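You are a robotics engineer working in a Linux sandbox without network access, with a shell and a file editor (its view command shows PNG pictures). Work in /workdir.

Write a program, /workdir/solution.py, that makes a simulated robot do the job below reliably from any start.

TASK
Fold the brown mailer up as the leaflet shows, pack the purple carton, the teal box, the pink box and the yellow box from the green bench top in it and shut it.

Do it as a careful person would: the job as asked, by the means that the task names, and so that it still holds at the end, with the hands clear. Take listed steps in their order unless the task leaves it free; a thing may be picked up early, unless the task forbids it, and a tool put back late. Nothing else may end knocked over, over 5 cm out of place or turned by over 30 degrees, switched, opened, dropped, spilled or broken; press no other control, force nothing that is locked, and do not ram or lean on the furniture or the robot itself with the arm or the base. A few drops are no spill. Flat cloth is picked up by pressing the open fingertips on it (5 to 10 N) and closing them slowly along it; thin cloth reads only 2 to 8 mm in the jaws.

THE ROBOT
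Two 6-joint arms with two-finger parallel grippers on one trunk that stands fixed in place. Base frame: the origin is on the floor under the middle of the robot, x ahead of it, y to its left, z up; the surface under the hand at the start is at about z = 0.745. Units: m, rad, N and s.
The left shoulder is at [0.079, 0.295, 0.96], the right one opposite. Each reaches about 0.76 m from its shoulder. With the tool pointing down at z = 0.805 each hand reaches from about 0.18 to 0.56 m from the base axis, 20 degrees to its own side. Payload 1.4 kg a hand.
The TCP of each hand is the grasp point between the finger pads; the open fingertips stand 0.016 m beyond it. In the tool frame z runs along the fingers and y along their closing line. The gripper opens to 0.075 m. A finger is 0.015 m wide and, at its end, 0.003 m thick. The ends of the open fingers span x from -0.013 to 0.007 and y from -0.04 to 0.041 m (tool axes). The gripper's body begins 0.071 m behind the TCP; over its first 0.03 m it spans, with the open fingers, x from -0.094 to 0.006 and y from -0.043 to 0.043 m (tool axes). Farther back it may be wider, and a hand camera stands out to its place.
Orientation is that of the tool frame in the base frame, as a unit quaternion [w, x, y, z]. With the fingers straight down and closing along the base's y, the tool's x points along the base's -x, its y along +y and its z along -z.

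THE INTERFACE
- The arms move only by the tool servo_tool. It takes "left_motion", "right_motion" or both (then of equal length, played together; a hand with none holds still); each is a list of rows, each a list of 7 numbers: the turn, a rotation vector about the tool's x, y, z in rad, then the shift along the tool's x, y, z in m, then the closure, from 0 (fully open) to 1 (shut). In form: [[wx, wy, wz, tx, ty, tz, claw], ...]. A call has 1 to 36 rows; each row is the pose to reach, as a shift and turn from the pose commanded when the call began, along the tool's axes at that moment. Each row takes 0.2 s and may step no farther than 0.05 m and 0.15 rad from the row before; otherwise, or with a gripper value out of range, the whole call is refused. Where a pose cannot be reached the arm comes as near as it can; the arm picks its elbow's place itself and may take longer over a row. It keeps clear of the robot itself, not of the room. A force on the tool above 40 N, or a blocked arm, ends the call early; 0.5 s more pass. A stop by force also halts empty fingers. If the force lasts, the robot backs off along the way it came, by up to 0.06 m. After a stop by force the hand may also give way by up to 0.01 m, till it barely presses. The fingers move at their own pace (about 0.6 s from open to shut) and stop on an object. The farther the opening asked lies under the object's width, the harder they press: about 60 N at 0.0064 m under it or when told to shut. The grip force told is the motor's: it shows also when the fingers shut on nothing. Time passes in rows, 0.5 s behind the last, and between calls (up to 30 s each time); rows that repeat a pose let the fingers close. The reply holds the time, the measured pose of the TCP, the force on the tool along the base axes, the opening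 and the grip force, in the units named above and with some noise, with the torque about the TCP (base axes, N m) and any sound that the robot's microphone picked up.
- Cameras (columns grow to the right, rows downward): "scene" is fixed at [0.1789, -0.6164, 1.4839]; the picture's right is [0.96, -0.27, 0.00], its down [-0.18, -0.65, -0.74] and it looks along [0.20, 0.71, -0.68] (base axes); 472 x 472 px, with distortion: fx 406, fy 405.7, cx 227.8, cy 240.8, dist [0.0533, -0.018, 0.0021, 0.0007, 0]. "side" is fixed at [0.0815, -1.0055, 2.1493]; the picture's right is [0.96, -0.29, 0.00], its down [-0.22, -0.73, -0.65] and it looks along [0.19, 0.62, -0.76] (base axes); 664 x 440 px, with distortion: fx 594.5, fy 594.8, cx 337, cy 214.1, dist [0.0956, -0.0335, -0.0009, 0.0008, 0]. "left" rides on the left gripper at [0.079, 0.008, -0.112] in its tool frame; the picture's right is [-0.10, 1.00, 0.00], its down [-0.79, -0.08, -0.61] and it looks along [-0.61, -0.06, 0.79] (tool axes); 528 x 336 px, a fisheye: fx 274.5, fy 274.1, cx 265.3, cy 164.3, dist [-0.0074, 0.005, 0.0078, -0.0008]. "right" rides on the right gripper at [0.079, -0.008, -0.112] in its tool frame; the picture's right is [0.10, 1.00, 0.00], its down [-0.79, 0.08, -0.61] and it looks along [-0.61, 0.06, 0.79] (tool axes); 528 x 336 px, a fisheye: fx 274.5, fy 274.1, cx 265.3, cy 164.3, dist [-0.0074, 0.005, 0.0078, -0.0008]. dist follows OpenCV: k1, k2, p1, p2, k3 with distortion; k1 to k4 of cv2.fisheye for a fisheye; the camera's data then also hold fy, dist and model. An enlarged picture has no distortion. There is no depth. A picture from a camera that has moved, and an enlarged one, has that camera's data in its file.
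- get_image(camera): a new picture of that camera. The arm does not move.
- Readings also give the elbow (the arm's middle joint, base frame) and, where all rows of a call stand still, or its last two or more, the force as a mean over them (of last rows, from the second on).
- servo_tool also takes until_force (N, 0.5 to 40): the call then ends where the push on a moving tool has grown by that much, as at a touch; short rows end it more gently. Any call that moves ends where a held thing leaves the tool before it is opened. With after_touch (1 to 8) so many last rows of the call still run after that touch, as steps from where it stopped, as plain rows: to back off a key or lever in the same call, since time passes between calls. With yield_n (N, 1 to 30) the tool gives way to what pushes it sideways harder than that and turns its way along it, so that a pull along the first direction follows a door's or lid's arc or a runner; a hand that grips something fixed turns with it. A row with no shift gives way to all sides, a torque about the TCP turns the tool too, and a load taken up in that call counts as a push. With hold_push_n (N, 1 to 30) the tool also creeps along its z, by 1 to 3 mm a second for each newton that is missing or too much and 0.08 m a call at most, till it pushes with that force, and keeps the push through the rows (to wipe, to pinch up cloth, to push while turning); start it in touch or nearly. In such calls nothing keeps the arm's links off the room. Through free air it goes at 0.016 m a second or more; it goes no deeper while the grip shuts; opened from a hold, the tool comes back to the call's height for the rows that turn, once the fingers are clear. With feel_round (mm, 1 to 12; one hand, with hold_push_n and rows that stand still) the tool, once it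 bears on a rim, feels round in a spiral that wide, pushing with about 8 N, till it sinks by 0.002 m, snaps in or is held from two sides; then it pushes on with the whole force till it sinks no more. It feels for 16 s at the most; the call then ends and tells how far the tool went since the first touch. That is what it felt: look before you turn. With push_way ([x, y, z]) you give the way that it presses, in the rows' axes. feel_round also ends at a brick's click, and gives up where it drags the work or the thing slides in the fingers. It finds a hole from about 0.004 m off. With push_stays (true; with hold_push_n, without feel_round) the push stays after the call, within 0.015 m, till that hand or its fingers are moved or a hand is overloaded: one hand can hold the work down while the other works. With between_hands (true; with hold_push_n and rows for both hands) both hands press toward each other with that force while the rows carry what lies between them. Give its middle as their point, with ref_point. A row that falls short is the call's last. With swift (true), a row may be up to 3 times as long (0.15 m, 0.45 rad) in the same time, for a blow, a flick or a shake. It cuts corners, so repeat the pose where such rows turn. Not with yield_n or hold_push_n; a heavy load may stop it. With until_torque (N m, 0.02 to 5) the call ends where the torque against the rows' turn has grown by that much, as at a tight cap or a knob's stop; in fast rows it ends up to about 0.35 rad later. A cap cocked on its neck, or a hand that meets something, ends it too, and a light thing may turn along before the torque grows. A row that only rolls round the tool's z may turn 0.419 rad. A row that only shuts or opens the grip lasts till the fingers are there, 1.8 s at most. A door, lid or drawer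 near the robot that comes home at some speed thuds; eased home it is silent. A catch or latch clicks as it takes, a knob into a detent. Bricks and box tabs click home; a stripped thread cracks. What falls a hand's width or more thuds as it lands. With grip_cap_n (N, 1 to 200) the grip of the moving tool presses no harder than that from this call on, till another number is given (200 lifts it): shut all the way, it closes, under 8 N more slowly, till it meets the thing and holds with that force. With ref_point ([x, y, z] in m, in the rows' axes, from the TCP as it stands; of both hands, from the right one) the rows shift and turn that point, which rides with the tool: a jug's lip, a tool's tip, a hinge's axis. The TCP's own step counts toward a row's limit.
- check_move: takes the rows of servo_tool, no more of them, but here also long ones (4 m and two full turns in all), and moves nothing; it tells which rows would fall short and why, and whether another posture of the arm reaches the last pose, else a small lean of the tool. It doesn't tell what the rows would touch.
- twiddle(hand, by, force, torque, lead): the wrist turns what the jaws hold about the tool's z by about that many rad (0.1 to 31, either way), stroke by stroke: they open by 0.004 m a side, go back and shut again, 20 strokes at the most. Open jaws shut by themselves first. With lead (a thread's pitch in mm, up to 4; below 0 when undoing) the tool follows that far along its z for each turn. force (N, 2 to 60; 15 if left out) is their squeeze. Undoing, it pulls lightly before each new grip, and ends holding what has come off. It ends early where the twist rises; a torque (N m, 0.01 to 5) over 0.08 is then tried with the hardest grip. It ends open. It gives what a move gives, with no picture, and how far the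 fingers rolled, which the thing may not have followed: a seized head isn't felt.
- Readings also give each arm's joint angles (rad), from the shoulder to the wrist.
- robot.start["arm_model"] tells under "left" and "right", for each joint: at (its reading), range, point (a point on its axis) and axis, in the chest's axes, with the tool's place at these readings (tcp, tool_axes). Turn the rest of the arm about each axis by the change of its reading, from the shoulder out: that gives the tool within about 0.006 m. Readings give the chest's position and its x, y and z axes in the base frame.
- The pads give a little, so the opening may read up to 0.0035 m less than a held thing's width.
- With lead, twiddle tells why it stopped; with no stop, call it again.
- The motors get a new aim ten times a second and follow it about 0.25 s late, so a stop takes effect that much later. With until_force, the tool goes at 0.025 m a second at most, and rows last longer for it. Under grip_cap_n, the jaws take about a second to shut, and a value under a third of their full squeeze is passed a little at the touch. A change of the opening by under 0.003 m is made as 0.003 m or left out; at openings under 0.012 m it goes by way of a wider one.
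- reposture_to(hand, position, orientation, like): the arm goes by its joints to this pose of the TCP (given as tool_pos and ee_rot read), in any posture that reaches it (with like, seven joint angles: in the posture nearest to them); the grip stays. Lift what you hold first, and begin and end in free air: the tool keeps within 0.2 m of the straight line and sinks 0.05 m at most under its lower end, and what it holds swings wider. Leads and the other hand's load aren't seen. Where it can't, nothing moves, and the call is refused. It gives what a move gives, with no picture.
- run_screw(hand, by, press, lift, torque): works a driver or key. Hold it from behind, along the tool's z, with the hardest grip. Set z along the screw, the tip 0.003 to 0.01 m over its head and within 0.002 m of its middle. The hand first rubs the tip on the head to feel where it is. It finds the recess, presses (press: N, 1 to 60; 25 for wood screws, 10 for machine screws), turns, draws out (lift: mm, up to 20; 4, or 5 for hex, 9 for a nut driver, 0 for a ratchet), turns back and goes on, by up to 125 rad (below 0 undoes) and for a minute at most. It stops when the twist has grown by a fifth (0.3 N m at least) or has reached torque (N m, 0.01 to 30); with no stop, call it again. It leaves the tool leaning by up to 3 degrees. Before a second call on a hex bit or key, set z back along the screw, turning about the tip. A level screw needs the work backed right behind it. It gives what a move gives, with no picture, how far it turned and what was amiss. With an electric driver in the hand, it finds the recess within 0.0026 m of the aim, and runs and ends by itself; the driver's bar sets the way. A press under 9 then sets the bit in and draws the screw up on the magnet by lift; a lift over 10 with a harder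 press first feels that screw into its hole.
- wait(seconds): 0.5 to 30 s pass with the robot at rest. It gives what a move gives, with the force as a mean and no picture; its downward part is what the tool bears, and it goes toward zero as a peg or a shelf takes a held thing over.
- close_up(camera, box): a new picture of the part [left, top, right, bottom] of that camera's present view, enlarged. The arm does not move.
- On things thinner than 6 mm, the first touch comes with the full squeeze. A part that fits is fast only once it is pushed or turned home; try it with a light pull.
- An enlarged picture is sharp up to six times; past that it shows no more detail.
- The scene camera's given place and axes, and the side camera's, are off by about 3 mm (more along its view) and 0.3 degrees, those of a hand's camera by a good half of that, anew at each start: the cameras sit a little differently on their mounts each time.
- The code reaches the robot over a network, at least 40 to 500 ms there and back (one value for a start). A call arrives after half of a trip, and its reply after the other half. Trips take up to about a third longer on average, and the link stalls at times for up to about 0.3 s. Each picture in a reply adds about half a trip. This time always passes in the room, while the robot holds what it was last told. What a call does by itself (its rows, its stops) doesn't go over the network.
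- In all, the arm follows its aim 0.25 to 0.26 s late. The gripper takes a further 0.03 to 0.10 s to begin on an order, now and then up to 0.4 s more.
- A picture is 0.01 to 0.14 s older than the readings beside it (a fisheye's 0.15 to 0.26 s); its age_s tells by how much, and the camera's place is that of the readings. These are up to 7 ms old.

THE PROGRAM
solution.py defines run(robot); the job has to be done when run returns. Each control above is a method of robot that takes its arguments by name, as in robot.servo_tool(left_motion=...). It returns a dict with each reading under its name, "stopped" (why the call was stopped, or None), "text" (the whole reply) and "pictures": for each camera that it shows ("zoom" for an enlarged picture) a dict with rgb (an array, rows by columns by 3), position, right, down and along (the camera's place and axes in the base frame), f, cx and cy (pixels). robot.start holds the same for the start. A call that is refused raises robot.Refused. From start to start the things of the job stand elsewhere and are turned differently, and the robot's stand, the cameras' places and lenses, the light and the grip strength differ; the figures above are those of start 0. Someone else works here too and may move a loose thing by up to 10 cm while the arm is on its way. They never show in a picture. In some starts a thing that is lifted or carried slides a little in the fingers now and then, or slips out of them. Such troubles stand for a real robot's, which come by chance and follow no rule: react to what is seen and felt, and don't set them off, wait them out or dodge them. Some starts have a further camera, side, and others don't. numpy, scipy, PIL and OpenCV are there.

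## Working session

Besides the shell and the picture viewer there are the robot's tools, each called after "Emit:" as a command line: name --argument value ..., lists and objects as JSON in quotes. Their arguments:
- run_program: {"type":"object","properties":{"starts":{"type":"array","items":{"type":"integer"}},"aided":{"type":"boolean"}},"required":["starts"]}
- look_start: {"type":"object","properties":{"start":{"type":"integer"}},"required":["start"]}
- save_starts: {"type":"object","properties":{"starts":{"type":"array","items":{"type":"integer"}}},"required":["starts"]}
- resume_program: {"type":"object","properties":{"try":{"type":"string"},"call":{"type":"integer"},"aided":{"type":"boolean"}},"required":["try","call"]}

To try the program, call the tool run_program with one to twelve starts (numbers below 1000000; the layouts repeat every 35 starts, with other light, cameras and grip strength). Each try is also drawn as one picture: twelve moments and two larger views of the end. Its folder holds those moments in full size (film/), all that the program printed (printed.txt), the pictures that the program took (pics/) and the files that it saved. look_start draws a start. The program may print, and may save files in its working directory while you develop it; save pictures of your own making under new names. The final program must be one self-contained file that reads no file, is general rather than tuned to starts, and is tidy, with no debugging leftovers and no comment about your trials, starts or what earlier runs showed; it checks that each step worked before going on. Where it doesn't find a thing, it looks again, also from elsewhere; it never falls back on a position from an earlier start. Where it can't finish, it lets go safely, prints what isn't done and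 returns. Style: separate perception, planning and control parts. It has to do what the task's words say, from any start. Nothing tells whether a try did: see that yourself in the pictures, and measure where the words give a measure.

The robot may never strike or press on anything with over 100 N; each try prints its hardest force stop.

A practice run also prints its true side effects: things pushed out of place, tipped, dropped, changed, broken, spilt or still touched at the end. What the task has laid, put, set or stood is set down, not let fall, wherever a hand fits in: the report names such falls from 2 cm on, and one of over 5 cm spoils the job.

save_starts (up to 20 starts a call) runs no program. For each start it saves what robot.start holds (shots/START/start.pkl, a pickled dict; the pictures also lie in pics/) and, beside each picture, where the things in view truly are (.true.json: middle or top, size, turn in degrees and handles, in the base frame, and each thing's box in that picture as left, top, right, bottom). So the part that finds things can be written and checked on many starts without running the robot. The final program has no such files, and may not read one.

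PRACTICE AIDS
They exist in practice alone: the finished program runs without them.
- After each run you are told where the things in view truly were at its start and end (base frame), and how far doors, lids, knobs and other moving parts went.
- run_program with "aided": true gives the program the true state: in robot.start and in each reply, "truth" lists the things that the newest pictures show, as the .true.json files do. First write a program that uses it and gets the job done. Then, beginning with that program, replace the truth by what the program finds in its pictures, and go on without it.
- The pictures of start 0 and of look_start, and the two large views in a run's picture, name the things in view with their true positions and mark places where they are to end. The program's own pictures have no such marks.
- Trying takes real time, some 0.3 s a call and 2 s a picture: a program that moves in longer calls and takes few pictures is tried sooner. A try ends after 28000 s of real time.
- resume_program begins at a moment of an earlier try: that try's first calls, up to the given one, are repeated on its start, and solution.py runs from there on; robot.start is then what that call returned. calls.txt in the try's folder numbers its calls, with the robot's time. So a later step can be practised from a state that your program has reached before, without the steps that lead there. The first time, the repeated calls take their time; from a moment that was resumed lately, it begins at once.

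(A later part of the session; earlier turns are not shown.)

```bash
cd /workdir; cat src/2_models.py
```

```text
# ======================================================================================
# Models: the arms, the mailer and the boxes
# ======================================================================================

HANDS = ("left", "right")
OTHER = {"left": "right", "right": "left"}
SIDE = {"left": -1, "right": 1}         # along the mailer's x when it faces the robot
WIDEST = 75.0
TIP = shift(-1, 0, 16)                  # from the TCP to the middle of the fingertips
CAMERA_IN_TIP = np.array([80.0, 0, -128])
JOINTS = [0, 1, 3, 4, 5, 6]             # the readings that belong to real joints


class Arm:
    """The kinematics of one arm, with the errors of its readings."""

    # Joint offsets, sag of three joints, shift and turn of the foot and of the camera's mount, and play.
    ERROR_SIZES = np.array([.02, .03, .03, .08, .03, .04, .05, .08, .1,
                            15, 15, 6, .005, .005, .04, 2, 2, 3, .003, .003, .003, .004, .002, .006])
    GIVE = 0.078                                                    # unread bending, as a share of the lag
    PLAY_LAG = np.array([4, 12, 10, 12, 12, 12]) / 1000             # the lag that takes up the play
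    CENTRE = np.array([350.0, 0, 780])

    def __init__(self, hand, start):
        model, chest = start["arm_model"][hand], np.array(start["chest position"])
        self.side = SIDE[hand]
        self.points = (np.array(model["point"])[JOINTS] + chest) * 1000
        self.axes = unit(np.array(model["axis"])[JOINTS])
        self.home = np.array(model["at"])[JOINTS]
        self.low, self.high = np.array(model["range"])[JOINTS].T
        self.low[2] = max(self.low[2], .4)      # the elbow is never stretched out straight
        tool_axes = Rotation.from_matrix(np.array(model["tool_axes"]).T).as_matrix()
        self.home_tip = pose(tool_axes, (model["tcp"] + chest) * 1000) @ TIP
        self.shoulder = np.append(self.points[0, :2], self.points[1, 2])
        self.errors = np.zeros(len(self.ERROR_SIZES))

    def chain(self, joints):
        """The tip's pose as it is read, and a point on each joint's axis and that axis."""
        moved, points, axes = np.eye(4), [], []
        for point, axis, angle in zip(self.points, self.axes, joints - self.home):
            points.append(carried(moved, point))
            axes.append(moved[:3, :3] @ axis)
            turn = rotation(axis * angle)
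            moved = moved @ pose(turn, point - turn @ point)
        return moved @ self.home_tip, np.array(points), np.array(axes)

    def torques(self, joints, force, torque):
        """The joint torques (N mm) that exert a force and a torque at the tip."""
        tip, points, axes = self.chain(joints)
        return np.cross(axes, tip[:3, 3] - points) @ force + axes @ torque

    def sag_load(self, joints):
        """The weight's torque (N m) on the three joints that sag, less its usual value."""
        tip, points, axes = self.chain(joints)
        centres = [points[1:3].mean(0), points[2:4].mean(0), points[4], carried(tip, (-43, 0, -116))]
        torque = np.zeros(6)
        for centre, mass, bearers in zip(centres, (1.4, 1.0, 0.7, 0.9), (2, 3, 4, 6)):
            lever = (centre - points[:bearers]) / 1000
            torque[:bearers] -= 9.81 * mass * (axes[:bearers, 0] * lever[:, 1] - axes[:bearers, 1] * lever[:, 0])
        return torque[1:4] - (8, 5, 0.8)

    def foot(self, errors):
        axes = rotation(errors[12:15])
        return pose(axes, errors[9:12] + self.CENTRE - axes @ self.CENTRE)

    @staticmethod
    def mount(errors):
        return pose(rotation(errors[18:21]), errors[15:18])

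    def unread(self, lag, errors=None):
        """How far the links trail their readings, when these trail their orders by a lag."""
        errors = self.errors if errors is None else errors
        return self.GIVE * lag + errors[[21, 22, 22, 23, 23, 23]] * np.clip(lag / self.PLAY_LAG, -1, 1)

    def true_tip(self, joints, errors=None, load=None):
        errors = self.errors if errors is None else errors
        load = self.sag_load(joints) if load is None else load
        bent = joints + errors[:6] + np.r_[0, errors[6:9] * load / 100, 0, 0]
        return self.foot(errors) @ self.chain(bent)[0]

    def calibrate(self, sightings):
        """Fits the errors to sightings: joint readings, their lag, and the tip's pose as its camera saw it."""
        loads = [self.sag_load(joints) for joints, _, _ in sightings]

        def misses(errors):
            rows = []
            for (joints, lag, seen), load in zip(sightings, loads):
                miss = inverse(seen) @ self.true_tip(joints - self.unread(lag, errors), errors, load) @ self.mount(errors)
                rows.append(np.r_[miss[:3, 3], 200 * cv2.Rodrigues(miss[:3, :3])[0].ravel()])
            return np.array(rows)

        self.errors = least_squares(lambda errors: np.r_[misses(errors).ravel() * 2, errors / self.ERROR_SIZES],
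                                    self.errors, x_scale=self.ERROR_SIZES, method="lm", xtol=1e-3).x
        return length(misses(self.errors))

    def rough_joints(self, tips):
        """Joint angles for many tip poses, in closed form."""
        axes, along = tips[:, :3, :3], tips[:, :3, 2]
        wrist = tips[:, :3, 3] + axes @ (-43, 0, -182.3) - self.shoulder
        swing = np.arctan2(wrist[:, 1], wrist[:, 0])
        outward = np.column_stack([np.cos(swing), np.sin(swing), 0 * swing])
        sideways = np.arcsin(np.clip((along * np.cross(Z, outward)).sum(1), -1, 1))
        pitch = np.arctan2(-along[:, 2], (along * outward).sum(1))
        pitch = np.where(pitch < -1.6, pitch + 2 * np.pi, pitch)
        out, up = length(wrist[:, :2]) - 20 - 74 * np.cos(pitch), wrist[:, 2] + 74 * np.sin(pitch)
        upper, lower, crank = 264.0, np.hypot(245, 60), np.arctan2(60, 245)
        bend = np.arccos(np.clip((out ** 2 + up ** 2 - upper ** 2 - lower ** 2) / (2 * upper * lower), -1, 1))
        lift = np.arctan2(out, up) - np.arctan2(lower * np.sin(bend), upper + lower * np.cos(bend))
        unrolled = -np.sin(pitch)[:, None] * outward - np.cos(pitch)[:, None] * Z
        roll = np.arctan2((axes[:, :, 0] * np.cross(along, unrolled)).sum(1), (axes[:, :, 0] * unrolled).sum(1))
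        return np.column_stack([self.side * swing, lift, bend + crank, pitch - lift - bend - crank + np.pi / 2,
                                np.pi / 2 - self.side * sideways, self.side * roll])

    def margins(self, tips):
        """For many tip poses, how far the joints keep from their limits."""
        joints = self.rough_joints(inverse(self.foot(self.errors)) @ np.array(tips)) - self.errors[:6]
        return np.minimum(joints - self.low, self.high - joints).min(1)

    def halfway(self, first, second):
        """A pose between two others, with the wrist turned the way that its joints allow."""
        joints = self.rough_joints(np.array([first, second])).mean(0)
        return pose(self.chain(joints)[0][:3, :3], between(first, second, .5)[:3, 3])

    def joints_for(self, tip):
        """The joint readings at which the fingertips truly are at a pose."""
        asked = tip
        for _ in range(3):
            joints = self.rough_joints(asked[None])[0]
            reached = self.true_tip(joints)
            asked = tip @ inverse(reached) @ asked
        joints = np.clip(self.rough_joints(asked[None])[0], self.low, self.high)
        if length((self.true_tip(joints) - tip)[:3, 3]) > 30:
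            raise Failed("a pose is out of reach")
        return joints


CARD = 2.8


def mailer_panels():
    """Each panel's parent, its outline in the flat blank, and a point and the axis of its hinge."""
    ear = [(95, 62.4), (146, 62.4), (150, 66.4), (150, 109.3), (125.3, 123.2), (95, 125.6)]
    panels = {
        "base": (None, [(-98.2, -59), (98.2, -59), (98.2, 59), (-98.2, 59)], None, None),
        "front": ("base", [(-95, -127), (-11, -127), (-9.5, -121.5), (-5.5, -117.5), (0, -116), (5.5, -117.5),
                           (9.5, -121.5), (11, -127), (95, -127), (95, -59), (-95, -59)], -59 * Y, -X),
        "back": ("base", [(-95, 59), (95, 59), (95, 127), (-95, 127)], 59 * Y, X),
        "lid": ("back", [(-87.4, 127), (87.4, 127), (87.4, 242), (-87.4, 242)], 127 * Y, X),
        "tuck": ("lid", [(-82.6, 242), (82.6, 242), (82.6, 283), (81, 291), (76.5, 298), (70, 302.3), (62, 304),
                         (-62, 304), (-70, 302.3), (-76.5, 298), (-81, 291), (-82.6, 283)], 242 * Y, X),
    }
    on_the_right = {
        "front ear": ("front", 95, [(x, -y) for x, y in ear[::-1]]),
        "back ear": ("back", 95, ear),
        "outer": ("base", 98.2, [(98.2, -59), (104, -60.4), (166.2, -60.4), (166.2, 60.4), (104, 60.4), (98.2, 59)]),
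        "top": ("outer", 166.2, [(166.2, -56.3), (173.2, -56.1), (173.2, 56.1), (166.2, 56.3)]),
        "inner": ("top", 173.2, [(173.2, -56.1), (239.5, -53.4), (239.5, -43), (242.4, -41), (242.4, -21.5),
                                 (239.5, -19.5), (239.5, 19.5), (242.4, 21.5), (242.4, 41), (239.5, 43),
                                 (239.5, 53.4), (173.2, 56.1)]),
        "wing": ("lid", 87.4, [(87.4, 130), (96, 131), (107, 135.5), (117, 142.5), (127, 152), (137, 164),
                               (146.2, 178.5), (146.2, 215), (87.4, 235.5)]),
    }
    for (name, (parent, hinge, outline)), (hand, side) in itertools.product(on_the_right.items(), SIDE.items()):
        parent = f"{hand} {parent}" if parent in on_the_right else parent
        panels[f"{hand} {name}"] = (parent, [(side * x, y) for x, y in outline[::side]], side * hinge * X, -side * Y)
    return panels


PANELS = mailer_panels()
WALLS_UP = {"front": 90, "back": 90}


def panel_poses(angles):
    """For each panel the pose that takes its place in the blank to its place after folding."""
    poses = {"base": shift(z=CARD / 2)}
    for name, (parent, _, point, axis) in PANELS.items():
        if parent:
            angle = angles.get(name, 0)
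            poses[name] = poses[parent] @ turn_about(point, axis, angle) if angle else poses[parent]
    return poses


def folded(points, angles):
    """Joins points that are given per panel, in the blank, after folding."""
    poses = panel_poses(angles)
    return np.vstack([carried(poses[name], part) for name, part in points.items()])


def blank_border():
    """Points on the flat blank's border and the outward normals there."""
    points, normals = [], []
    for name, (_, outline, _, _) in PANELS.items():
        corners = along_outline(outline, 6)
        for a, b in zip(corners, np.roll(corners, -1, axis=0)):
            middle, normal = (a + b) / 2, unit([b[1] - a[1], a[0] - b[0]])
            if length(b - a) > 3 and all(depth_in(other[1], middle + 0.7 * normal) < 0 for other in PANELS.values()):
                points.append(middle)
                normals.append(normal)
    return in_space(points), in_space(normals)


def inner_points(spacing, margin):
    """A grid of points on each panel that is wide enough for one."""
    grid = list(itertools.product(np.arange(-225, 226, spacing), np.arange(-110, 300, spacing)))
    points = {name: [point for point in grid if depth_in(panel[1], point) >= margin] for name, panel in PANELS.items()}
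    return {name: in_space(part) for name, part in points.items() if part}


BORDER, BORDER_NORMALS = blank_border()
OUTLINES = {name: in_space(along_outline(panel[1], 60)) for name, panel in PANELS.items()}
SURFACE = inner_points(25, 4)
BLANK_MIDDLE = 55 * Y

# The edges that are cut across the flutes show as dark lines, even in front of other card.
FLUTED_EDGES = {"front": in_space([(x, -127) for x in range(-90, 91, 5) if abs(x) > 12])}
for _hand, (_wall, _way) in itertools.product(HANDS, (("front", -1), ("back", 1))):
    _xs = np.arange(100, 150, 3)
    _ys = np.interp(_xs, (95, 125.3, 150), (125.6, 123.2, 109.3))
    FLUTED_EDGES[f"{_hand} {_wall} ear"] = in_space(np.column_stack([SIDE[_hand] * _xs, _way * _ys]))


class Box:
    """One of the things to pack. Its frame lies under its middle, with x along its length."""

    def __init__(self, name, size):
        self.name, self.size = name, np.array(size, float)
        self.colour = name.split()[0]
        self.radius = length(self.size[:2]) / 2
        self.corners = np.array(list(itertools.product((-.5, .5), (-.5, .5), (0, 1)))) * self.size
        self.place = None
        self.packed = False


class Bench:
    """The room on the bench. A window sill stands out over its left end."""

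    SILL_DEPTH, SILL_UNDERSIDE = 62, 855

    def __init__(self, front, back, left):
        self.front, self.back, self.left = front, back, left
        aside = float(np.clip(left - 570, -100, 0))
        self.parking_row = 440 + aside
        # Where the mailer lies for each job. At first it is turned, so that its lid keeps clear of the leaflet.
        self.for_front = on_bench(np.clip(back - 265, 372, 385), 40 + aside / 3, -42)
        self.for_back = on_bench(np.clip(back - 265, 372, 385), 40 + aside, -42)
        self.for_folding = on_bench(387, 0, -90)
        self.for_left_side = on_bench(387, aside, -90)


BOX_SIZES = {"purple carton": (82, 28, 28), "teal box": (56, 40, 16), "pink box": (62, 42, 17),
             "yellow box": (52, 38, 16)}
```

```bash
cd /workdir; sed -n 1,380p src/6_job.py
```

```text
# ======================================================================================
# The job
# ======================================================================================

class Job:
    """The steps of the job. Each looks whether it has worked, and tries again if not."""

    def __init__(self, robot):
        self.rig = Rig(robot)
        self.hands = self.rig.hands
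        self.eyes = Eyes(self.rig)
        self.boxes = {name: Box(name, size) for name, size in BOX_SIZES.items()}
        self.place, self.bench, self.carrier = None, None, None
        self.angles = dict.fromkeys(PANELS, 0.0)

    def steps(self):
        return [("find the mailer and the boxes", self.survey),
                ("clear the boxes out of the way", self.clear_bench),
                ("raise the front wall", self.raise_front_wall),
                ("raise the back wall", self.raise_back_wall),
                ("fold the ears in", self.fold_ears),
                ("roll the side walls in", self.roll_sides),
                ("pack the boxes", self.pack),
                ("fold the lid's flaps and shut it", self.shut_lid)]

    # ---- Shared means ----------------------------------------------------------------

    def move(self, **arguments):
        """Moves in the mailer's frame."""
        self.rig.move(self.place, **arguments)

    def aim(self, hand):
        """The hand's present target in the mailer's frame."""
        return self.hands[hand].aim.moved(inverse(self.place))

    def until(self, done, action, trouble, tries=3, unsure=None):
        """Repeats an action until it has worked."""
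        for _ in range(tries):
            if done():
                return
            try:
                action()
            except Failed as failure:
                print(f"Trying again: {failure}.")
                self.let_go()
                if unsure is not None:
                    self.look(HANDS, unsure)
        if not done():
            raise Failed(trouble)

    def let_go(self):
        """Sets down what is carried, opens both hands and takes them away."""
        if self.carrier:
            hand, height = self.carrier
            self.carrier, aim = None, self.hands[hand].aim
            self.rig.move(**{hand: [aim.shifted(z=height - aim.tip[2, 3])]}, speed=50)
        self.rig.move(**{name: [hand.aim.relaxed()] for name, hand in self.hands.items()}, grip=200)
        for name, hand in self.hands.items():
            free = hand.aim.opened(min(WIDEST, max(hand.width + 12, 28)))
            if hand.aim.tip[2, 3] < 920:
                self.rig.move(**{name: [free, free, free.backed(60)]})
            self.rig.move(**{name: [resting(name)]})

    def look(self, hands, unsure=None):
        """Measures the mailer's place, and the angles in `unsure`, with free hands and fixed cameras."""
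        unsure = unsure or {}
        away = {hand: [watching(hand)] for hand in hands if apart(self.hands[hand].aim.tip, watching(hand).tip)[0] > 1}
        if away:
            self.rig.move(**away, speed=220, hold=1)
        cameras, fits = [*hands, *self.eyes.fixed], []
        for wide in (False, True):
            place = self.place
            if wide:
                yaws = bench_place(place)[2] + np.arange(-60, 61, 10)
                place = search_mailer([self.eyes.whole(camera) for camera in cameras], self.angles, yaws)
            views = [self.eyes.close(camera, carried(place, folded(OUTLINES, self.angles))) for camera in cameras]
            place, angles, misfit = fit_mailer(views, place, self.angles, unsure)
            fits.append((misfit + .02 * wide, place, angles))
            if misfit < .06:
                break
        misfit, place, angles = min(fits, key=lambda fit: fit[0])
        if misfit > .15:
            raise Failed("the mailer does not look as it should")
        self.place, self.angles = place, angles

    def grasp(self, hand, target, opening, widths, lead=70):
        """Comes in along the fingers, shuts them and checks what they hold."""
        wide = target.opened(opening)
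        self.move(**{hand: [wide.backed(lead), wide.backed(25), wide]}, hold=1)
        self.rig.settle(hand)
        if apart(self.hands[hand].tip, self.hands[hand].aim.tip)[0] > 12:
            raise Failed(f"the {hand} hand has met something")
        self.shut(hand, widths)

    def shut(self, hand, widths):
        self.rig.move(**{hand: [self.hands[hand].aim.opened(0)]}, hold=3, grip=200)
        if not widths[0] < self.hands[hand].width < widths[1]:
            raise Failed(f"the {hand} hand has missed its hold")

    def release(self, hand, opening=30, lead=70):
        slack = self.hands[hand].aim.relaxed()
        free = slack.opened(opening)
        self.rig.move(**{hand: [slack, free, free, free.backed(lead), resting(hand).opened(opening)]})

    def bring(self, hand, hold, place, weight):
        """Slides the mailer, held so, to a place and presses it on the bench there."""
        self.rig.move(place, **{hand: [hold.shifted(z=2)]}, speed=80)
        self.place = place
        self.move(**{hand: [hold, hold.pressing(-weight * Z)]}, hold=1)

    def push_over(self, hand, target_at, stages, holder):
        """Pushes a panel over in stages, fitting the force to how far the fingers trail."""
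        extra, ends = 0, [*stages, stages[-1], stages[-1]]
        for start, end in zip(ends, ends[1:]):
            path = [target_at(angle, extra) for angle in np.linspace(start, end, int((end - start) / 8) + 2)[1:]]
            self.move(**{hand: path, OTHER[hand]: [holder(target) for target in path]}, speed=50, hold=1)
            way = self.place[:3, :3] @ unit(target_at(end, 5).force)
            lag = (self.hands[hand].aim.tip - self.hands[hand].tip)[:3, 3] @ way
            if end == stages[-1] and lag < 2:
                break
            extra = np.clip(extra + .9 * lag / self.hands[hand].softness(way), -3, 5)
        return extra

    # ---- Finding things --------------------------------------------------------------

    def survey(self):
        for _ in range(3):
            if self.calibrate():
                break
        else:
            raise Failed("the flat mailer was not found")
        views = []
        for postures in zip(*[surveying(hand) for hand in HANDS]):
            self.rig.move(**{hand: [posture] for hand, posture in zip(HANDS, postures)}, speed=220, hold=1)
            views += [self.eyes.whole(hand) for hand in HANDS]
        self.bench = measure_bench(views)
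        self.calibrate_fixed_cameras()
        for box in self.boxes.values():
            if not self.locate(box, views):
                self.find(box)

    def calibrate(self):
        """Finds the blank, and from views of it the errors of both arms' readings."""
        self.rig.move(**{hand: surveying(hand)[:1] for hand in HANDS}, hold=1)
        views = [self.eyes.whole(camera) for camera in (*HANDS, *self.eyes.fixed)]
        blank = search_mailer(views, {}, np.arange(-180, 180, 10))
        blank = fit_mailer(views, blank, {}, {})[0]
        sightings = {hand: [] for hand in HANDS}
        for postures in zip(*[[watching(hand), *calibrating(hand, blank), watching(hand)] for hand in HANDS]):
            self.rig.move(**{hand: [posture] for hand, posture in zip(HANDS, postures)}, speed=200, hold=1)
            for name, hand in self.hands.items():
                view = self.eyes.whole(name)
                camera = fit_camera(view, blank, aim_camera(view, blank) if len(sightings[name]) < 3 else view.place, 1)
                if camera is not None:
                    seen = camera @ inverse(view.place) @ hand.tip @ hand.arm.mount(hand.arm.errors)
                    sightings[name].append((hand.joints, hand.lag, seen))
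                    hand.arm.calibrate(sightings[name])
        self.place, good = blank, True
        for name, hand in self.hands.items():
            kept = sightings[name]
            if len(kept) >= 7:
                misses = hand.arm.calibrate(kept)
                kept = list(itertools.compress(kept, misses < max(2.5, 2.5 * np.median(misses))))
            if len(kept) < 7 or hand.arm.calibrate(kept).max() > 6:
                hand.arm.errors, good = 0 * hand.arm.errors, False
        return good

    def calibrate_fixed_cameras(self):
        """Corrects the fixed cameras against the blank, and gives up those that see too little of it."""
        cameras, self.eyes.fixed = self.eyes.fixed, {}
        self.look(HANDS)
        self.rig.move(**{hand: surveying(hand)[-1:] for hand in HANDS}, speed=220)
        self.eyes.fixed = cameras
        for camera in list(cameras):
            view = self.eyes.close(camera, carried(self.place, BORDER))
            place = fit_camera(view, self.place, aim_camera(view, self.place), .3)
            if place is None:
                del cameras[camera]
            else:
                cameras[camera] = place @ inverse(view.place) @ cameras[camera]

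    def ground_at(self, point):
        """The height of what lies on the bench at a point: the blank or nothing."""
        local = carried(inverse(self.place), point)
        flat = ["base"] if self.angles["back"] > 30 else PANELS
        return CARD if any(depth_in(PANELS[name][1], local) > 0 for name in flat) else 0

    def locate(self, box, views, near=None):
        point = search_box(views, box, near)
        place = None if point is None else fit_box(views, box, point, self.ground_at(point))
        if place is not None:
            box.place = place
        return place is not None

    def find(self, box):
        """Looks for a box all over the bench, from ever lower."""
        for drop in (0, 50):
            for postures in zip(*[[watching(hand), *surveying(hand)] for hand in HANDS]):
                self.rig.move(**{hand: [posture.shifted(z=-drop * (self.angles["back"] < 30))]
                                 for hand, posture in zip(HANDS, postures)}, speed=220, hold=1)
                if self.locate(box, [self.eyes.whole(camera) for camera in (*HANDS, *self.eyes.fixed)]):
                    return self.rig.move(**{hand: [resting(hand)] for hand in HANDS}, speed=220)
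        raise Failed(f"the {box.name} was not found")

    # ---- Moving the boxes ------------------------------------------------------------

    def others(self, box):
        return [other for other in self.boxes.values() if other is not box and not other.packed]

    def travel(self, hand, target):
        """Goes to a target above the boxes, whatever way the wrist has to turn."""
        here = self.hands[hand].aim
        here = here.shifted(z=max(0, 830 - here.tip[2, 3])).opened(target.opening)
        midway = Target(self.hands[hand].arm.halfway(here.tip, target.tip))
        self.rig.move(**{hand: [here, midway.shifted(z=max(0, 880 - midway.tip[2, 3])), target]}, speed=200, spin=50, hold=1)

    def draw_nearer(self, hand, box):
        start, end = dragging(self.hands[hand].arm, box)
        self.travel(hand, start.shifted(z=45))
        self.rig.move(**{hand: [start.shifted(z=8), start, start.pressing(-6 * Z)]}, speed=50, hold=1)
        self.rig.move(**{hand: [end.pressing(-6 * Z), end.relaxed(), end.shifted(z=70)]}, speed=60)
        box.place = shift(*.8 * (end.tip - start.tip)[:3, 3]) @ box.place
        self.travel(hand, surveying(hand)[1])
        if not self.locate(box, [self.eyes.whole(hand)], box.place[:2, 3]):
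            self.find(box)

    def hover(self, hand, box, grasp):
        """Looks at a box from over its grasp. Tells whether it still lies where it was."""
        target, was = Target(box.place @ grasp, WIDEST).backed(HOVER), box.place
        self.travel(hand, target)
        if not self.locate(box, [self.eyes.whole(hand)], was[:2, 3]):
            self.find(box)
            return False
        turn = wrapped(bench_place(box.place)[2] - bench_place(was)[2], 180)
        box.place = pose(was[:3, :3] @ rotation(Z * np.radians(turn)), box.place[:3, 3])
        return length((box.place - was)[:3, 3]) < 15 and abs(turn) < 12

    def pick(self, hand, box, grasp, squared, width):
        """Grips a box. Returns the tip's pose in the box's frame."""
        target = Target(box.place @ grasp, WIDEST)
        self.rig.move(**{hand: [target.backed(30), target]}, speed=90, hold=1)
        self.rig.settle(hand)
        self.rig.move(**{hand: [target.opened(0)]}, hold=6, grip=25)
        if not width - 5 < self.hands[hand].width < width + 2.5:
            self.rig.move(**{hand: [target, target, target.backed(HOVER)]}, grip=200)
            raise Slipped(f"the {box.name} is not in the jaws")
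        miss = (inverse(target.tip) @ self.hands[hand].tip)[:3, 3]
        self.carrier = hand, target.tip[2, 3]
        return squared @ shift(miss[0], 0, miss[2])

    def set_down(self, hand, target, room):
        """Lowers what is carried until it stands, and leaves it there."""
        self.rig.move(**{hand: [target.shifted(z=3), target.shifted(z=-1).pressing(-2 * Z)]}, speed=40, hold=1,
                      carrying=True)
        if (self.hands[hand].tip - target.tip)[2, 3] > 3:
            self.rig.move(**{hand: [target.shifted(z=-2).pressing(-5 * Z)]}, hold=1, carrying=True)
        free, self.carrier = target.opened(min(WIDEST, self.hands[hand].width + room)), None
        self.rig.move(**{hand: [free, free, free, free.backed(30), free.backed(HOVER)]}, speed=110, grip=200)

    def transfer(self, hand, box, places):
        """Takes a box to one of the places. Tells whether it has."""
        for _ in range(4):
            plan = plan_transfer(self.hands[hand].arm, box, self.bench, self.others(box), places)
            if plan is None:
                return False
            grasp, squared, width, place = plan
            if self.hover(hand, box, grasp):
                held = Target(self.pick(hand, box, grasp, squared, width))
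                place = on_bench(*bench_place(place), self.ground_at(place[:3, 3]))
                height, start = carrying_height(box, place, self.others(box)), self.hands[hand].aim
                try:
                    self.rig.move(**{hand: [start.shifted(z=height), held.moved(place).shifted(z=height)]},
                                  speed=130, carrying=True)
                    self.set_down(hand, held.moved(place), 30)
                except Failed as failure:
                    self.carrier = None if isinstance(failure, Slipped) else self.carrier
                    place = self.hands[hand].tip @ inverse(held.tip)
                    raise
                finally:
                    box.place = on_bench(*bench_place(place), self.ground_at(place[:3, 3]))
                return True
        return False

    def park(self, box, reserved=()):
        """Takes a box to the bench's left end, by way of the middle if need be."""
        relay = [on_bench(RELAY[0] + dx, RELAY[1], yaw) for dx in (0, 40) for yaw in range(-180, 180, 15)]
        for _ in range(6):
            hand = "left" if box.place[1, 3] > RELAY[1] - 50 else "right"
            if self.hands[OTHER[hand]].aim.tip[2, 3] < 920:
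                self.rig.move(**{OTHER[hand]: [resting(OTHER[hand])]}, speed=220)
            try:
                if hand == "left" and self.transfer(hand, box, parking_places(
                        self.hands[hand].arm, box, self.bench, [*self.others(box), *reserved])):
                    return
                if not self.transfer(hand, box, relay):
                    self.draw_nearer(hand, box)
            except Failed as failure:
                print(f"Trying again: {failure}.")
                self.let_go()
        raise Failed(f"the {box.name} could not be moved")

    def clear_bench(self):
        def distance(box):
            return length(box.place[:2, 3] - self.hands["left" if box.place[1, 3] > 0 else "right"].arm.shoulder[:2])

        # The carton is packed with the hand more upright than the rest, so the nearest place is kept for it.
        carton = Box("purple carton", BOX_SIZES["purple carton"])
        places = parking_places(self.hands["left"].arm, carton, self.bench, [])
        carton.place, reserved = places[0] if places else None, [carton] * bool(places)
        for box in sorted(self.boxes.values(), key=lambda box: (box.place[1, 3] < 0, distance(box))):
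            reserved = [] if box.name == carton.name else reserved
            self.park(box, reserved)
        self.rig.move(**{hand: [resting(hand)] for hand in HANDS}, speed=220)

    # ---- The front and back walls ----------------------------------------------------

    def slide_blank(self):
        goal = self.bench.for_front

        def there():
            distance, angle = apart(self.place, goal)
            return distance < 12 and angle < 6

        def stroke():
            end = next_slide(self.place, goal, self.bench)
            paths = {name: sliding(hand.arm, self.place, end, self.bench) for name, hand in self.hands.items()}
            self.rig.move(**{hand: [path[0].shifted(z=80), path[0].shifted(z=22)] for hand, path in paths.items()})
            self.rig.move(**{hand: [path[0].shifted(z=7), path[0].relaxed(), path[0].relaxed().pressing(-3 * Z), path[0]]
                             for hand, path in paths.items()}, speed=40, hold=1)
            self.rig.move(**paths, speed=60)
            self.rig.move(**{hand: [path[-1].shifted(z=1).pressing(-2 * Z), path[-1].shifted(z=15), path[-1].shifted(z=70)]
                             for hand, path in paths.items()}, speed=100)
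            self.place = between(self.place, end, .8)
            self.look(HANDS)

        self.until(there, stroke, "the blank would not slide into place", 14, {})

    def raise_front_wall(self):
        unsure, pushed = {"front": (-2, 110)}, []

        def attempt():
            if self.angles["front"] < (18 if pushed else 8):
                pushed.clear()
                self.slide_blank()
                self.lift_front_edge()
            else:
                pushed.append(True)
                self.push_front_wall()
            self.look(HANDS, unsure)

        self.look(HANDS)
        self.until(lambda: self.angles["front"] > 62, attempt, "the front wall does not stand", 9, unsure)

    def lift_front_edge(self):
        """Pinches the front wall between its crease and its edge, and tips it up."""
        self.rig.move(right=[resting("right")], speed=220)
        self.move(left=[spanning_front(0, WIDEST, height=height) for height in (70, 20, 14)])
        self.move(left=[spanning_front(0, WIDEST, height=6)], speed=50, hold=1)
        self.move(left=[spanning_front(0, WIDEST, height=5)], from_reading=True, hold=1)
        self.move(left=[spanning_front(0, WIDEST, *forces) for forces in ((0, 0), (2, 0), (4, 2), (11, 7), (11, 7), (16, 2))],
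                  speed=20, hold=1)
        self.move(left=[spanning_front(0, FRONT_DEPTH + 3, 16, 2).opened(FRONT_DEPTH - 6)], hold=6, grip=12)
        span = self.hands["left"].width
        self.move(left=[spanning_front(angle, span, 18, -min(4, angle / 6)).opened(span - 6)
                        for angle in np.linspace(7, 33, 4)], spin=41, hold=1)
        self.move(left=[spanning_front(angle, span, 18).opened(span - 6) for angle in (33, 26, 20)], spin=9)
        self.move(left=[spanning_front(20, span + 1, 16).opened(WIDEST), spanning_front(20, WIDEST, 2),
                        spanning_front(20, WIDEST, height=10), spanning_front(13, WIDEST, height=25),
                        spanning_front(0, WIDEST, height=70)], spin=23, speed=80, grip=200)
        self.angles["front"] = 12

    def push_front_wall(self):
        """The left hand holds the base down while the right pushes the wall well past upright."""
        start = min(self.angles["front"], 60)

        def target_at(angle, extra):
            force = np.interp(angle, (30, 55, 75, 143), (3.5, 3.5, 5.5, 6.5)) + extra
            return front_push(angle, force * np.clip((angle - start) / (10 + .8 * start), 0, 1))

        def holder(push):
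```

```bash
cd /workdir; sed -n 380,721p src/6_job.py
```

```text
        def holder(push):
            return HOLDING_DOWN.pressing(-.7 * push.force * (1, 1, 0) - 14 * Z)

        ready = front_push(start, 0).shifted(y=-19, z=3)
        self.move(left=[HOLDING_DOWN.shifted(z=90), HOLDING_DOWN.shifted(z=24)], right=[resting("right").moved(inverse(self.place))])
        self.move(left=[HOLDING_DOWN.shifted(z=7), HOLDING_DOWN, HOLDING_DOWN.pressing(-3 * Z), holder(ready)], speed=40, hold=1)
        self.move(right=[ready.shifted(z=85), ready.shifted(z=22)])
        self.move(right=[ready], speed=50, hold=1)
        self.rig.settle("right")
        self.move(right=[front_push(start, 0).shifted(y=-3)], speed=50)
        extra = self.push_over("right", target_at, [start, *[a for a in (40, 65, 85, 105, 125, 143) if a > start + 10]], holder)
        self.rig.wait(12)
        path = [front_push(angle, max(0, (6.5 + extra) * (angle - 88) / 55)) for angle in (135, 125, 115, 105, 95, 85, 75)]
        self.move(right=path, left=[holder(target) for target in path], speed=40, hold=1)
        self.move(right=[path[-1].backed(70), resting("right").moved(inverse(self.place))])
        self.move(left=[HOLDING_DOWN.pressing(-2 * Z), HOLDING_DOWN.shifted(z=15), HOLDING_DOWN.shifted(z=110)], speed=120)
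        self.angles["front"] = 82

    def raise_back_wall(self):
        unsure = {"front": (45, 110), "back": (-3, 100)}

        def attempt():
            self.turn_back_wall()
            self.look(HANDS, unsure)

        self.until(lambda: self.angles["back"] > 52, attempt, "the back wall does not stand", 3, unsure)

    def turn_back_wall(self):
        """The right hand props the blank up, and the left takes the back wall and turns it over."""
        start, front = self.bench.for_back, self.angles["front"]
        self.rig.move(left=[resting("left")])
        self.grasp("right", front_hold(front), 40, (1, 5), 55)
        self.rig.move(start, right=[front_hold(front).shifted(z=3)], speed=80)
        self.rig.move(propped(start, 24), right=[front_hold(front - 5.5)], speed=100, spin=29, hold=1)
        try:
            self.rig.move(propped(start, 24), left=[back_hold(0, 20, -185, 95).opened(60), back_hold(0).opened(60)], hold=1)
            self.shut("left", (1, 8))
        except Failed:
            self.release("left", 60)
            self.rig.move(start, right=[front_hold(front)], speed=100, spin=29)
            self.place = start
            raise
        self.release("right", 40, 35)
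        self.rig.move(left=[back_turn(start, angle) for angle in np.linspace(0, 138, 19)[1:]], speed=80, spin=29, hold=1)
        self.rig.wait(15)
        self.place = on_bench(420, start[1, 3], -88)
        self.move(left=[back_hold(angle).pressing(-(1 + (angle - 85) / 27) * Z) for angle in (125, 110, 95, 85)],
                  spin=23, hold=1)
        self.release("left", 30, 60)
        self.angles["back"] = 68

    # ---- The ears and side walls -----------------------------------------------------

    def fold_ears(self):
        for hand in HANDS:
            ears = [f"{hand} front ear", f"{hand} back ear"]
            unsure = {"front": (45, 110), "back": (40, 100), **dict.fromkeys(ears, (-20, 130))}

            def attempt():
                self.hold_front_wall(OTHER[hand])
                self.look([hand], {"back": (40, 100)})
                for wall, ear in zip(("front", "back"), ears):
                    if self.angles[ear] < 60:
                        self.fold_ear(hand, wall)
                self.rig.move(**{hand: [resting(hand)]})
                self.release(OTHER[hand])
                self.look(HANDS, unsure)

            self.until(lambda: min(self.angles[ear] for ear in ears) >= 60, attempt, f"a {hand} ear stands out", 4, unsure)

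    def hold_front_wall(self, hand):
        [[taken], [upright]] = [for_hand(hand, [handle(angle)])[hand] for angle in (self.angles["front"], 90)]
        self.rig.move(**{hand: [resting(hand)]}, speed=220)
        self.grasp(hand, taken, 40, (1, 5), 85)
        self.bring(hand, upright, self.bench.for_folding, 14)
        self.angles["front"] = 90
        return upright

    def fold_ear(self, hand, wall):
        ear, wall_angle, top = f"{hand} {wall} ear", self.angles[wall], 148
        start = max(0, self.angles[ear])
        ready, leaving = ear_push(wall, wall_angle, start, 0, 14), ear_push(wall, wall_angle, 55, 0)
        self.move(**for_hand(hand, [ready.shifted(70, -15, 55), ready.shifted(50, 0, 10), ready]), hold=1)
        self.move(**for_hand(hand, [ear_push(wall, wall_angle, angle) for angle in np.linspace(start, top, 15)]), speed=60)
        self.rig.wait(12 if wall == "back" else 2)
        self.move(**for_hand(hand, [ear_push(wall, wall_angle, angle, max(0, (angle - 80) / (top - 80)))
                                    for angle in np.linspace(top, 55, 7)[1:]]), speed=50)
        self.move(**for_hand(hand, [leaving.shifted(50, 0, 10), leaving.shifted(70, -15, 55)]))
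        self.angles[ear] = 82

    def roll_sides(self):
        for hand in ("right", "left"):
            outer, top, inner = (f"{hand} {panel}" for panel in ("outer", "top", "inner"))
            unsure = {outer: (-3, 95), "front": (45, 100), "back": (40, 100)}
            unrolled = {**unsure, top: (-3, 90), inner: (-3, 75)}

            def attempt():
                if hand == "left":
                    hold = last_hold = self.hold_right_wall(self.bench.for_left_side)
                else:
                    if self.angles[outer] < 15 and self.angles[top] < 20:
                        self.crease_right_side()
                    hold, last_hold = self.hold_back_ear()
                self.roll_side(hand, hold, last_hold)
                self.lock_side(hand, hold, last_hold)
                self.release(OTHER[hand])
                self.look(HANDS, unsure)
                if self.angles[outer] < 80:
                    raise Failed(f"the {hand} side wall has sprung back")

            self.until(lambda: self.angles[outer] >= 80, attempt, f"the {hand} side wall is not locked", 4, unrolled)

    def crease_right_side(self):
        """Bends the right side up, so that a finger gets under it while the mailer lies flat."""
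        hold = self.hold_front_wall("left")
        self.look(["right"], {"back": (40, 100)})
        self.get_under("right", hold)
        self.move(right=[side_raise(outer) for outer in (30, 45, 60, 70, 70, 55, 40, 20)], speed=80)
        self.move(right=[side_approach(275, 30), side_approach(275, 90)])
        self.release("left")
        self.angles.update({"right outer": 35, "right top": 1, "right inner": 1})
        self.look(HANDS, {"right outer": (-3, 60), "back": (40, 100)})
        if self.angles["right outer"] < 15:
            raise Failed("the right side has not come up")

    def hold_back_ear(self):
        """The left hand holds the back wall by its ear. Returns that hold and the one that pulls it upright."""
        self.rig.move(left=[resting("left")], speed=220)
        self.grasp("left", ear_hold(self.angles["back"], self.angles["left back ear"]).mirrored(), 40, (1, 5))
        leaning_back, upright = [ear_hold(back, 95).mirrored() for back in (74, 88)]
        self.bring("left", leaning_back, self.bench.for_folding, 4)
        self.angles.update({"back": 74, "left back ear": 92})
        self.look(["right"], {"back": (55, 100)})
        return leaning_back, upright

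    def hold_right_wall(self, place):
        self.rig.move(right=[resting("right")], speed=220)
        self.grasp("right", side_hold(45), 34, (6.5, 12), 80)
        hold = Target(inverse(self.place) @ self.hands["right"].tip, 0)
        self.bring("right", hold, place, 8)
        self.look(["left"])
        return hold

    def get_under(self, hand, hold):
        """Puts the fingers under a side; if that lies flat, the holding hand tips the mailer for it."""
        far_edge = -240 if hand == "right" else 99
        tilt = np.sign(far_edge) * np.degrees(56 / (242 + abs(far_edge))) * (self.angles[f"{hand} outer"] < 15)
        self.move(**{OTHER[hand]: [hold, hold.moved(turn_about(far_edge * X, Y, tilt))]},
                  **for_hand(hand, [side_approach(275, 90), side_approach(275, 14)]))
        self.move(**for_hand(hand, [side_approach(215, 14)]), speed=80, hold=1)
        self.move(**{OTHER[hand]: [hold, hold.pressing(-9 * Z)]}, **for_hand(hand, [side_raise(18)]), speed=50, hold=1)

    def roll_side(self, hand, hold, last_hold):
        """Raises a side and rolls it over the ears. It may be half rolled from an earlier attempt."""
        outer, curl = self.angles[f"{hand} outer"], self.angles[f"{hand} top"] + self.angles[f"{hand} inner"]
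        if curl < 40:
            self.get_under(hand, hold)
            curl, room, path = 60, 20, [*(side_raise(angle) for angle in (30, 45, 60, 75, 90)), side_roll(90, 60)]
        else:
            ready = side_right(outer, 0, 14)
            self.move(**for_hand(hand, [ready.backed(70), ready]), speed=100, hold=1)
            path = [side_right(angle, force) for angle, force in np.linspace((outer, 0), (90, 2.5), 6)]
            path += [side_right(90, 2, 1, *jaws) for jaws in np.linspace((60, WIDEST), (22, 52), 6)[1:]]
            curl, room = 90, 0
        path, shares = for_hand(hand, path)[hand], np.clip(np.linspace(-.3, .9, len(path)), 0, .45)
        holds = [hold.toward(last_hold, share).pressing(-9 * Z - push.force * X) for share, push in zip(shares, path)]
        self.move(**{hand: path, OTHER[hand]: holds}, speed=60, hold=2)
        self.move(**for_hand(hand, [side_roll(90, angle, room) for angle in np.linspace(curl, 165, 9)[1:]]),
                  **{OTHER[hand]: [*holds[-1:] * 3, hold.toward(last_hold, .45).pressing(-9 * Z)]}, speed=60, hold=1)

    def lock_side(self, hand, hold, last_hold):
        """Squeezes the rolled wall together and presses its tabs home, if need be with the other hand eased."""
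        for holder in (last_hold.pressing(-9 * Z), hold.toward(last_hold, .6).pressing(-3 * Z)):
            self.squeeze_side(hand)
            self.move(**{OTHER[hand]: [holder]}, speed=50)
            for height, grip in ((26, 15), (18, 15), (9, 13)):
                self.move(**for_hand(hand, [side_hold(height).pressing(-1.6 * grip * Z)]), speed=12, hold=2, grip=grip)
                clicked = "click" in self.rig.heard
                if clicked:
                    break
            self.move(**{hand: [Target(inverse(self.place) @ self.hands[hand].tip, 0)]})
            self.move(**{hand: [self.aim(hand).opened(13)]}, hold=1, grip=200)
            if clicked:
                break
        self.release(hand, 24, 110)
        self.angles.update({f"{hand} outer": 90, f"{hand} top": 80, f"{hand} inner": 100, f"{hand} front ear": 90,
                            f"{hand} back ear": 90, "front": 89, "back": 90})

    def squeeze_side(self, hand):
        """Shuts the jaws on the rolled wall, lower down if its tabs stick on the floor."""
        for height in (24, 18, 13):
            self.move(**for_hand(hand, [side_hold(height).opened(max(self.hands[hand].width, 20))]), speed=50, hold=1)
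            self.move(**for_hand(hand, [side_hold(height)]), hold=3, grip=200)
            if 6.5 < self.hands[hand].width < 12:
                return
            if not 6.5 < self.hands[hand].width < 24:
                break
        raise Failed(f"the {hand} side wall is not between the fingers")

    # ---- Packing ---------------------------------------------------------------------

    def pack(self):
        if apart(self.place, self.bench.for_folding)[0] > 20 or apart(self.place, self.bench.for_folding)[1] > 10:
            self.hold_right_wall(self.bench.for_folding)
            self.release("right")
        for name in PACKING:
            box = self.boxes[name]
            self.until(lambda: box.packed, lambda: self.pack_box(box), f"the {name} is not in the mailer", 5)
        self.rig.move(left=[resting("left")], speed=220)

    def pack_box(self, box):
        arm, others = self.hands["left"].arm, self.others(box)
        choices = [(arm.margins([box.place @ grasp])[0], index) for index, grasp in enumerate(packing_grasps(box))
                   if can_take(arm, [box.place], grasp, self.bench, others, .06)[0]]
        if not choices:
            return self.park(box)
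        if max(choices)[1]:
            box.place = box.place @ turn_about(np.zeros(3), Z, 180)
        grasp = packing_grasps(box)[0]
        if not self.hover("left", box, grasp):
            return None
        self.look(["right"])
        self.rig.move(right=[resting("right")], speed=220)
        held = Target(self.pick("left", box, grasp, grasp, box.size[1]))
        goal, start = held.moved(self.place @ packed_pose(box)), self.hands["left"].aim
        way_up = self.place[:3, :3] @ ((packed_pose(box) @ held.tip)[0, 2] * -1, -.07, 1)
        above, near = (goal.shifted(*height * way_up) for height in (80, 30))
        beside = above.shifted(*self.place[:3, :3] @ (-165 - PACKING[box.name][0], 0, 0))
        try:
            low = carrying_height(box, beside.tip, others)
            self.rig.move(left=[start.shifted(z=low), beside.shifted(z=start.tip[2, 3] + low + 5 - beside.tip[2, 3]),
                                beside, above], speed=130, hold=1, carrying=True)
            self.rig.move(left=[near], speed=70, hold=1, carrying=True)
            self.rig.settle("left")
            self.set_down("left", goal, 9)
        except Slipped:
            self.carrier = None
            print(f"The {box.name} has slipped.")
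        box.packed = self.shows_inside(box, above)
        if not box.packed:
            self.let_go()
            self.find(box)
        return None

    def shows_inside(self, box, above):
        self.rig.move(left=[above.opened(WIDEST).shifted(z=25)], hold=1)
        point = search_box([self.eyes.whole("left")], box, self.place[:2, 3], 40)
        self.rig.move(left=[above.shifted(*self.place[:3, :3] @ (-200, 0, 25))], speed=200)
        return point is not None and (np.abs(carried(inverse(self.place), point)[:2]) < (85, 55)).all()

    # ---- The lid ---------------------------------------------------------------------

    def shut_lid(self):
        unsure = {"lid": (-10, 95), "tuck": (-5, 150), "left wing": (-5, 140), "right wing": (-5, 140)}

        def attempt():
            self.look(HANDS, unsure)
            self.hold_right_wall(self.bench.for_folding)
            self.fold_wing("left")
            self.release("right")
            self.rig.move(left=[self.hands["left"].aim.pressing(-6 * Z)], hold=1)
            self.angles["left wing"] = 172
            self.look(["right"], {"lid": (-12, 12)})
            self.fold_wing("right")
            self.rig.wait(4)
            self.leave_wing("right")
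            self.angles["right wing"] = 95
            self.look(["right"], {"lid": (-12, 12), "right wing": (-5, 140)})
            self.fold_tuck()
            self.close_lid()
            self.look(HANDS, {"lid": (-10, 95)})

        self.until(lambda: self.angles["lid"] > 85, attempt, "the lid is not shut", 1)

    def fold_wing(self, hand):
        """Folds a wing flat against the lid, and ends pinching both."""
        ready = wing_push(0, 0, 14).opened(0)
        self.rig.move(**{hand: [resting(hand).opened(0)]}, speed=220)
        self.move(**for_hand(hand, [ready.backed(50), ready]))
        self.move(**for_hand(hand, [wing_push(angle) for angle in range(0, 151, 15)]), speed=60, hold=1)
        self.move(**for_hand(hand, [WING_PINCH]), hold=3, grip=200)
        if not 4 < self.hands[hand].width < 8:
            raise Failed(f"the {hand} wing is not folded")

    def leave_wing(self, hand, frame=np.eye(4), lever=40):
        path = [wing_push(angle, max(0, (angle - 97) / 53), lever=lever).moved(frame) for angle in range(165, 70, -15)]
        self.move(**for_hand(hand, path), speed=50)
        self.rig.move(**{hand: [self.hands[hand].aim.backed(70), resting(hand)]})

    def fold_tuck(self):
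        """The left hand tips the lid; the right folds the tuck and ends with it squeezed toward the lid."""
        pinch = self.aim("left").relaxed()
        self.move(left=[pinch.moved(lid_turn(angle)).pressing(-4 * Z) for angle in np.linspace(6, LID_TIPPED, 6)],
                  speed=50, spin=17, hold=1)
        pinch, start = self.aim("left"), np.clip(self.angles["tuck"], 0, 70)

        def target_at(angle, extra):
            return tuck_push(angle, np.interp(angle - start, (0, 15, 105), (0, 2.2, 3.8)) + extra)

        def holder(push):
            moment = push.torque + np.cross((push.tip - pinch.tip)[:3, 3], push.force)
            return Target(pinch.tip, 0, pinch.force - .7 * push.force * (1, 1, 0), -.8 * moment * X)

        ready = tuck_push(start, 0, 16)
        self.move(right=[ready.shifted(170, 0, 15), ready])
        self.move(right=[tuck_push(start, 0, 4)], speed=50)
        self.push_over("right", target_at, [start, *[angle for angle in (40, 75, 105) if angle > start + 10]], holder)
        self.move(right=[tuck_push(105, 0, 0).pressing(-3 * Z).opened(36)], left=[pinch], hold=5, grip=14)

    def close_lid(self):
        """The right hand guides the tuck in behind the front wall, then presses the lid home."""
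        span = max(self.hands["right"].width, 40)
        self.leave_wing("left", lid_turn(LID_TIPPED), 26)
        reach = span / 2 / sind(32.5)
        self.move(right=[lid_jaws(on_lid("tuck", lid, 115, reach), lid - 32.5, span, force=-2.5 * Z).opened(36)
                         for lid in (46, 52, 58, 66, 69)], speed=40, spin=17, hold=1)

        def pressing(lid, slope, opening, force, gap=0):
            return lid_jaws(on_lid("lid", lid, 90, reach, gap), slope, min(opening, WIDEST), True, -force * Z)

        self.move(right=[pressing(70, 28, span + 4, 3), pressing(71, 20, span + 10, 3), pressing(72, 8, span + 18, 3),
                         pressing(73, 0, WIDEST, 3)], speed=40, spin=17, hold=1, grip=200)
        self.move(right=[pressing(lid, 0, WIDEST, force) for lid, force in ((80, 3), (90, 5), (90, 14))],
                  speed=40, spin=17, hold=2)
        self.move(right=[pressing(90, 0, WIDEST, 0, gap) for gap in (0, 15, 120)])
        self.angles.update({"lid": 90, "tuck": 90, "left wing": 92, "right wing": 92})


def run(robot):
    job = Job(robot)
    steps = job.steps()
    for index, (_, step) in enumerate(steps):
        try:
            step()
        except (Failed, robot.Refused) as failure:
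            print(f"Stopped: {failure}. Not done: {'; '.join(name for name, _ in steps[index:])}.")
            try:
                job.let_go()
            except (Failed, robot.Refused) as further:
                print(f"The hands could not be taken clear: {further}.")
            return
    print("The mailer is folded, packed and shut.")
```

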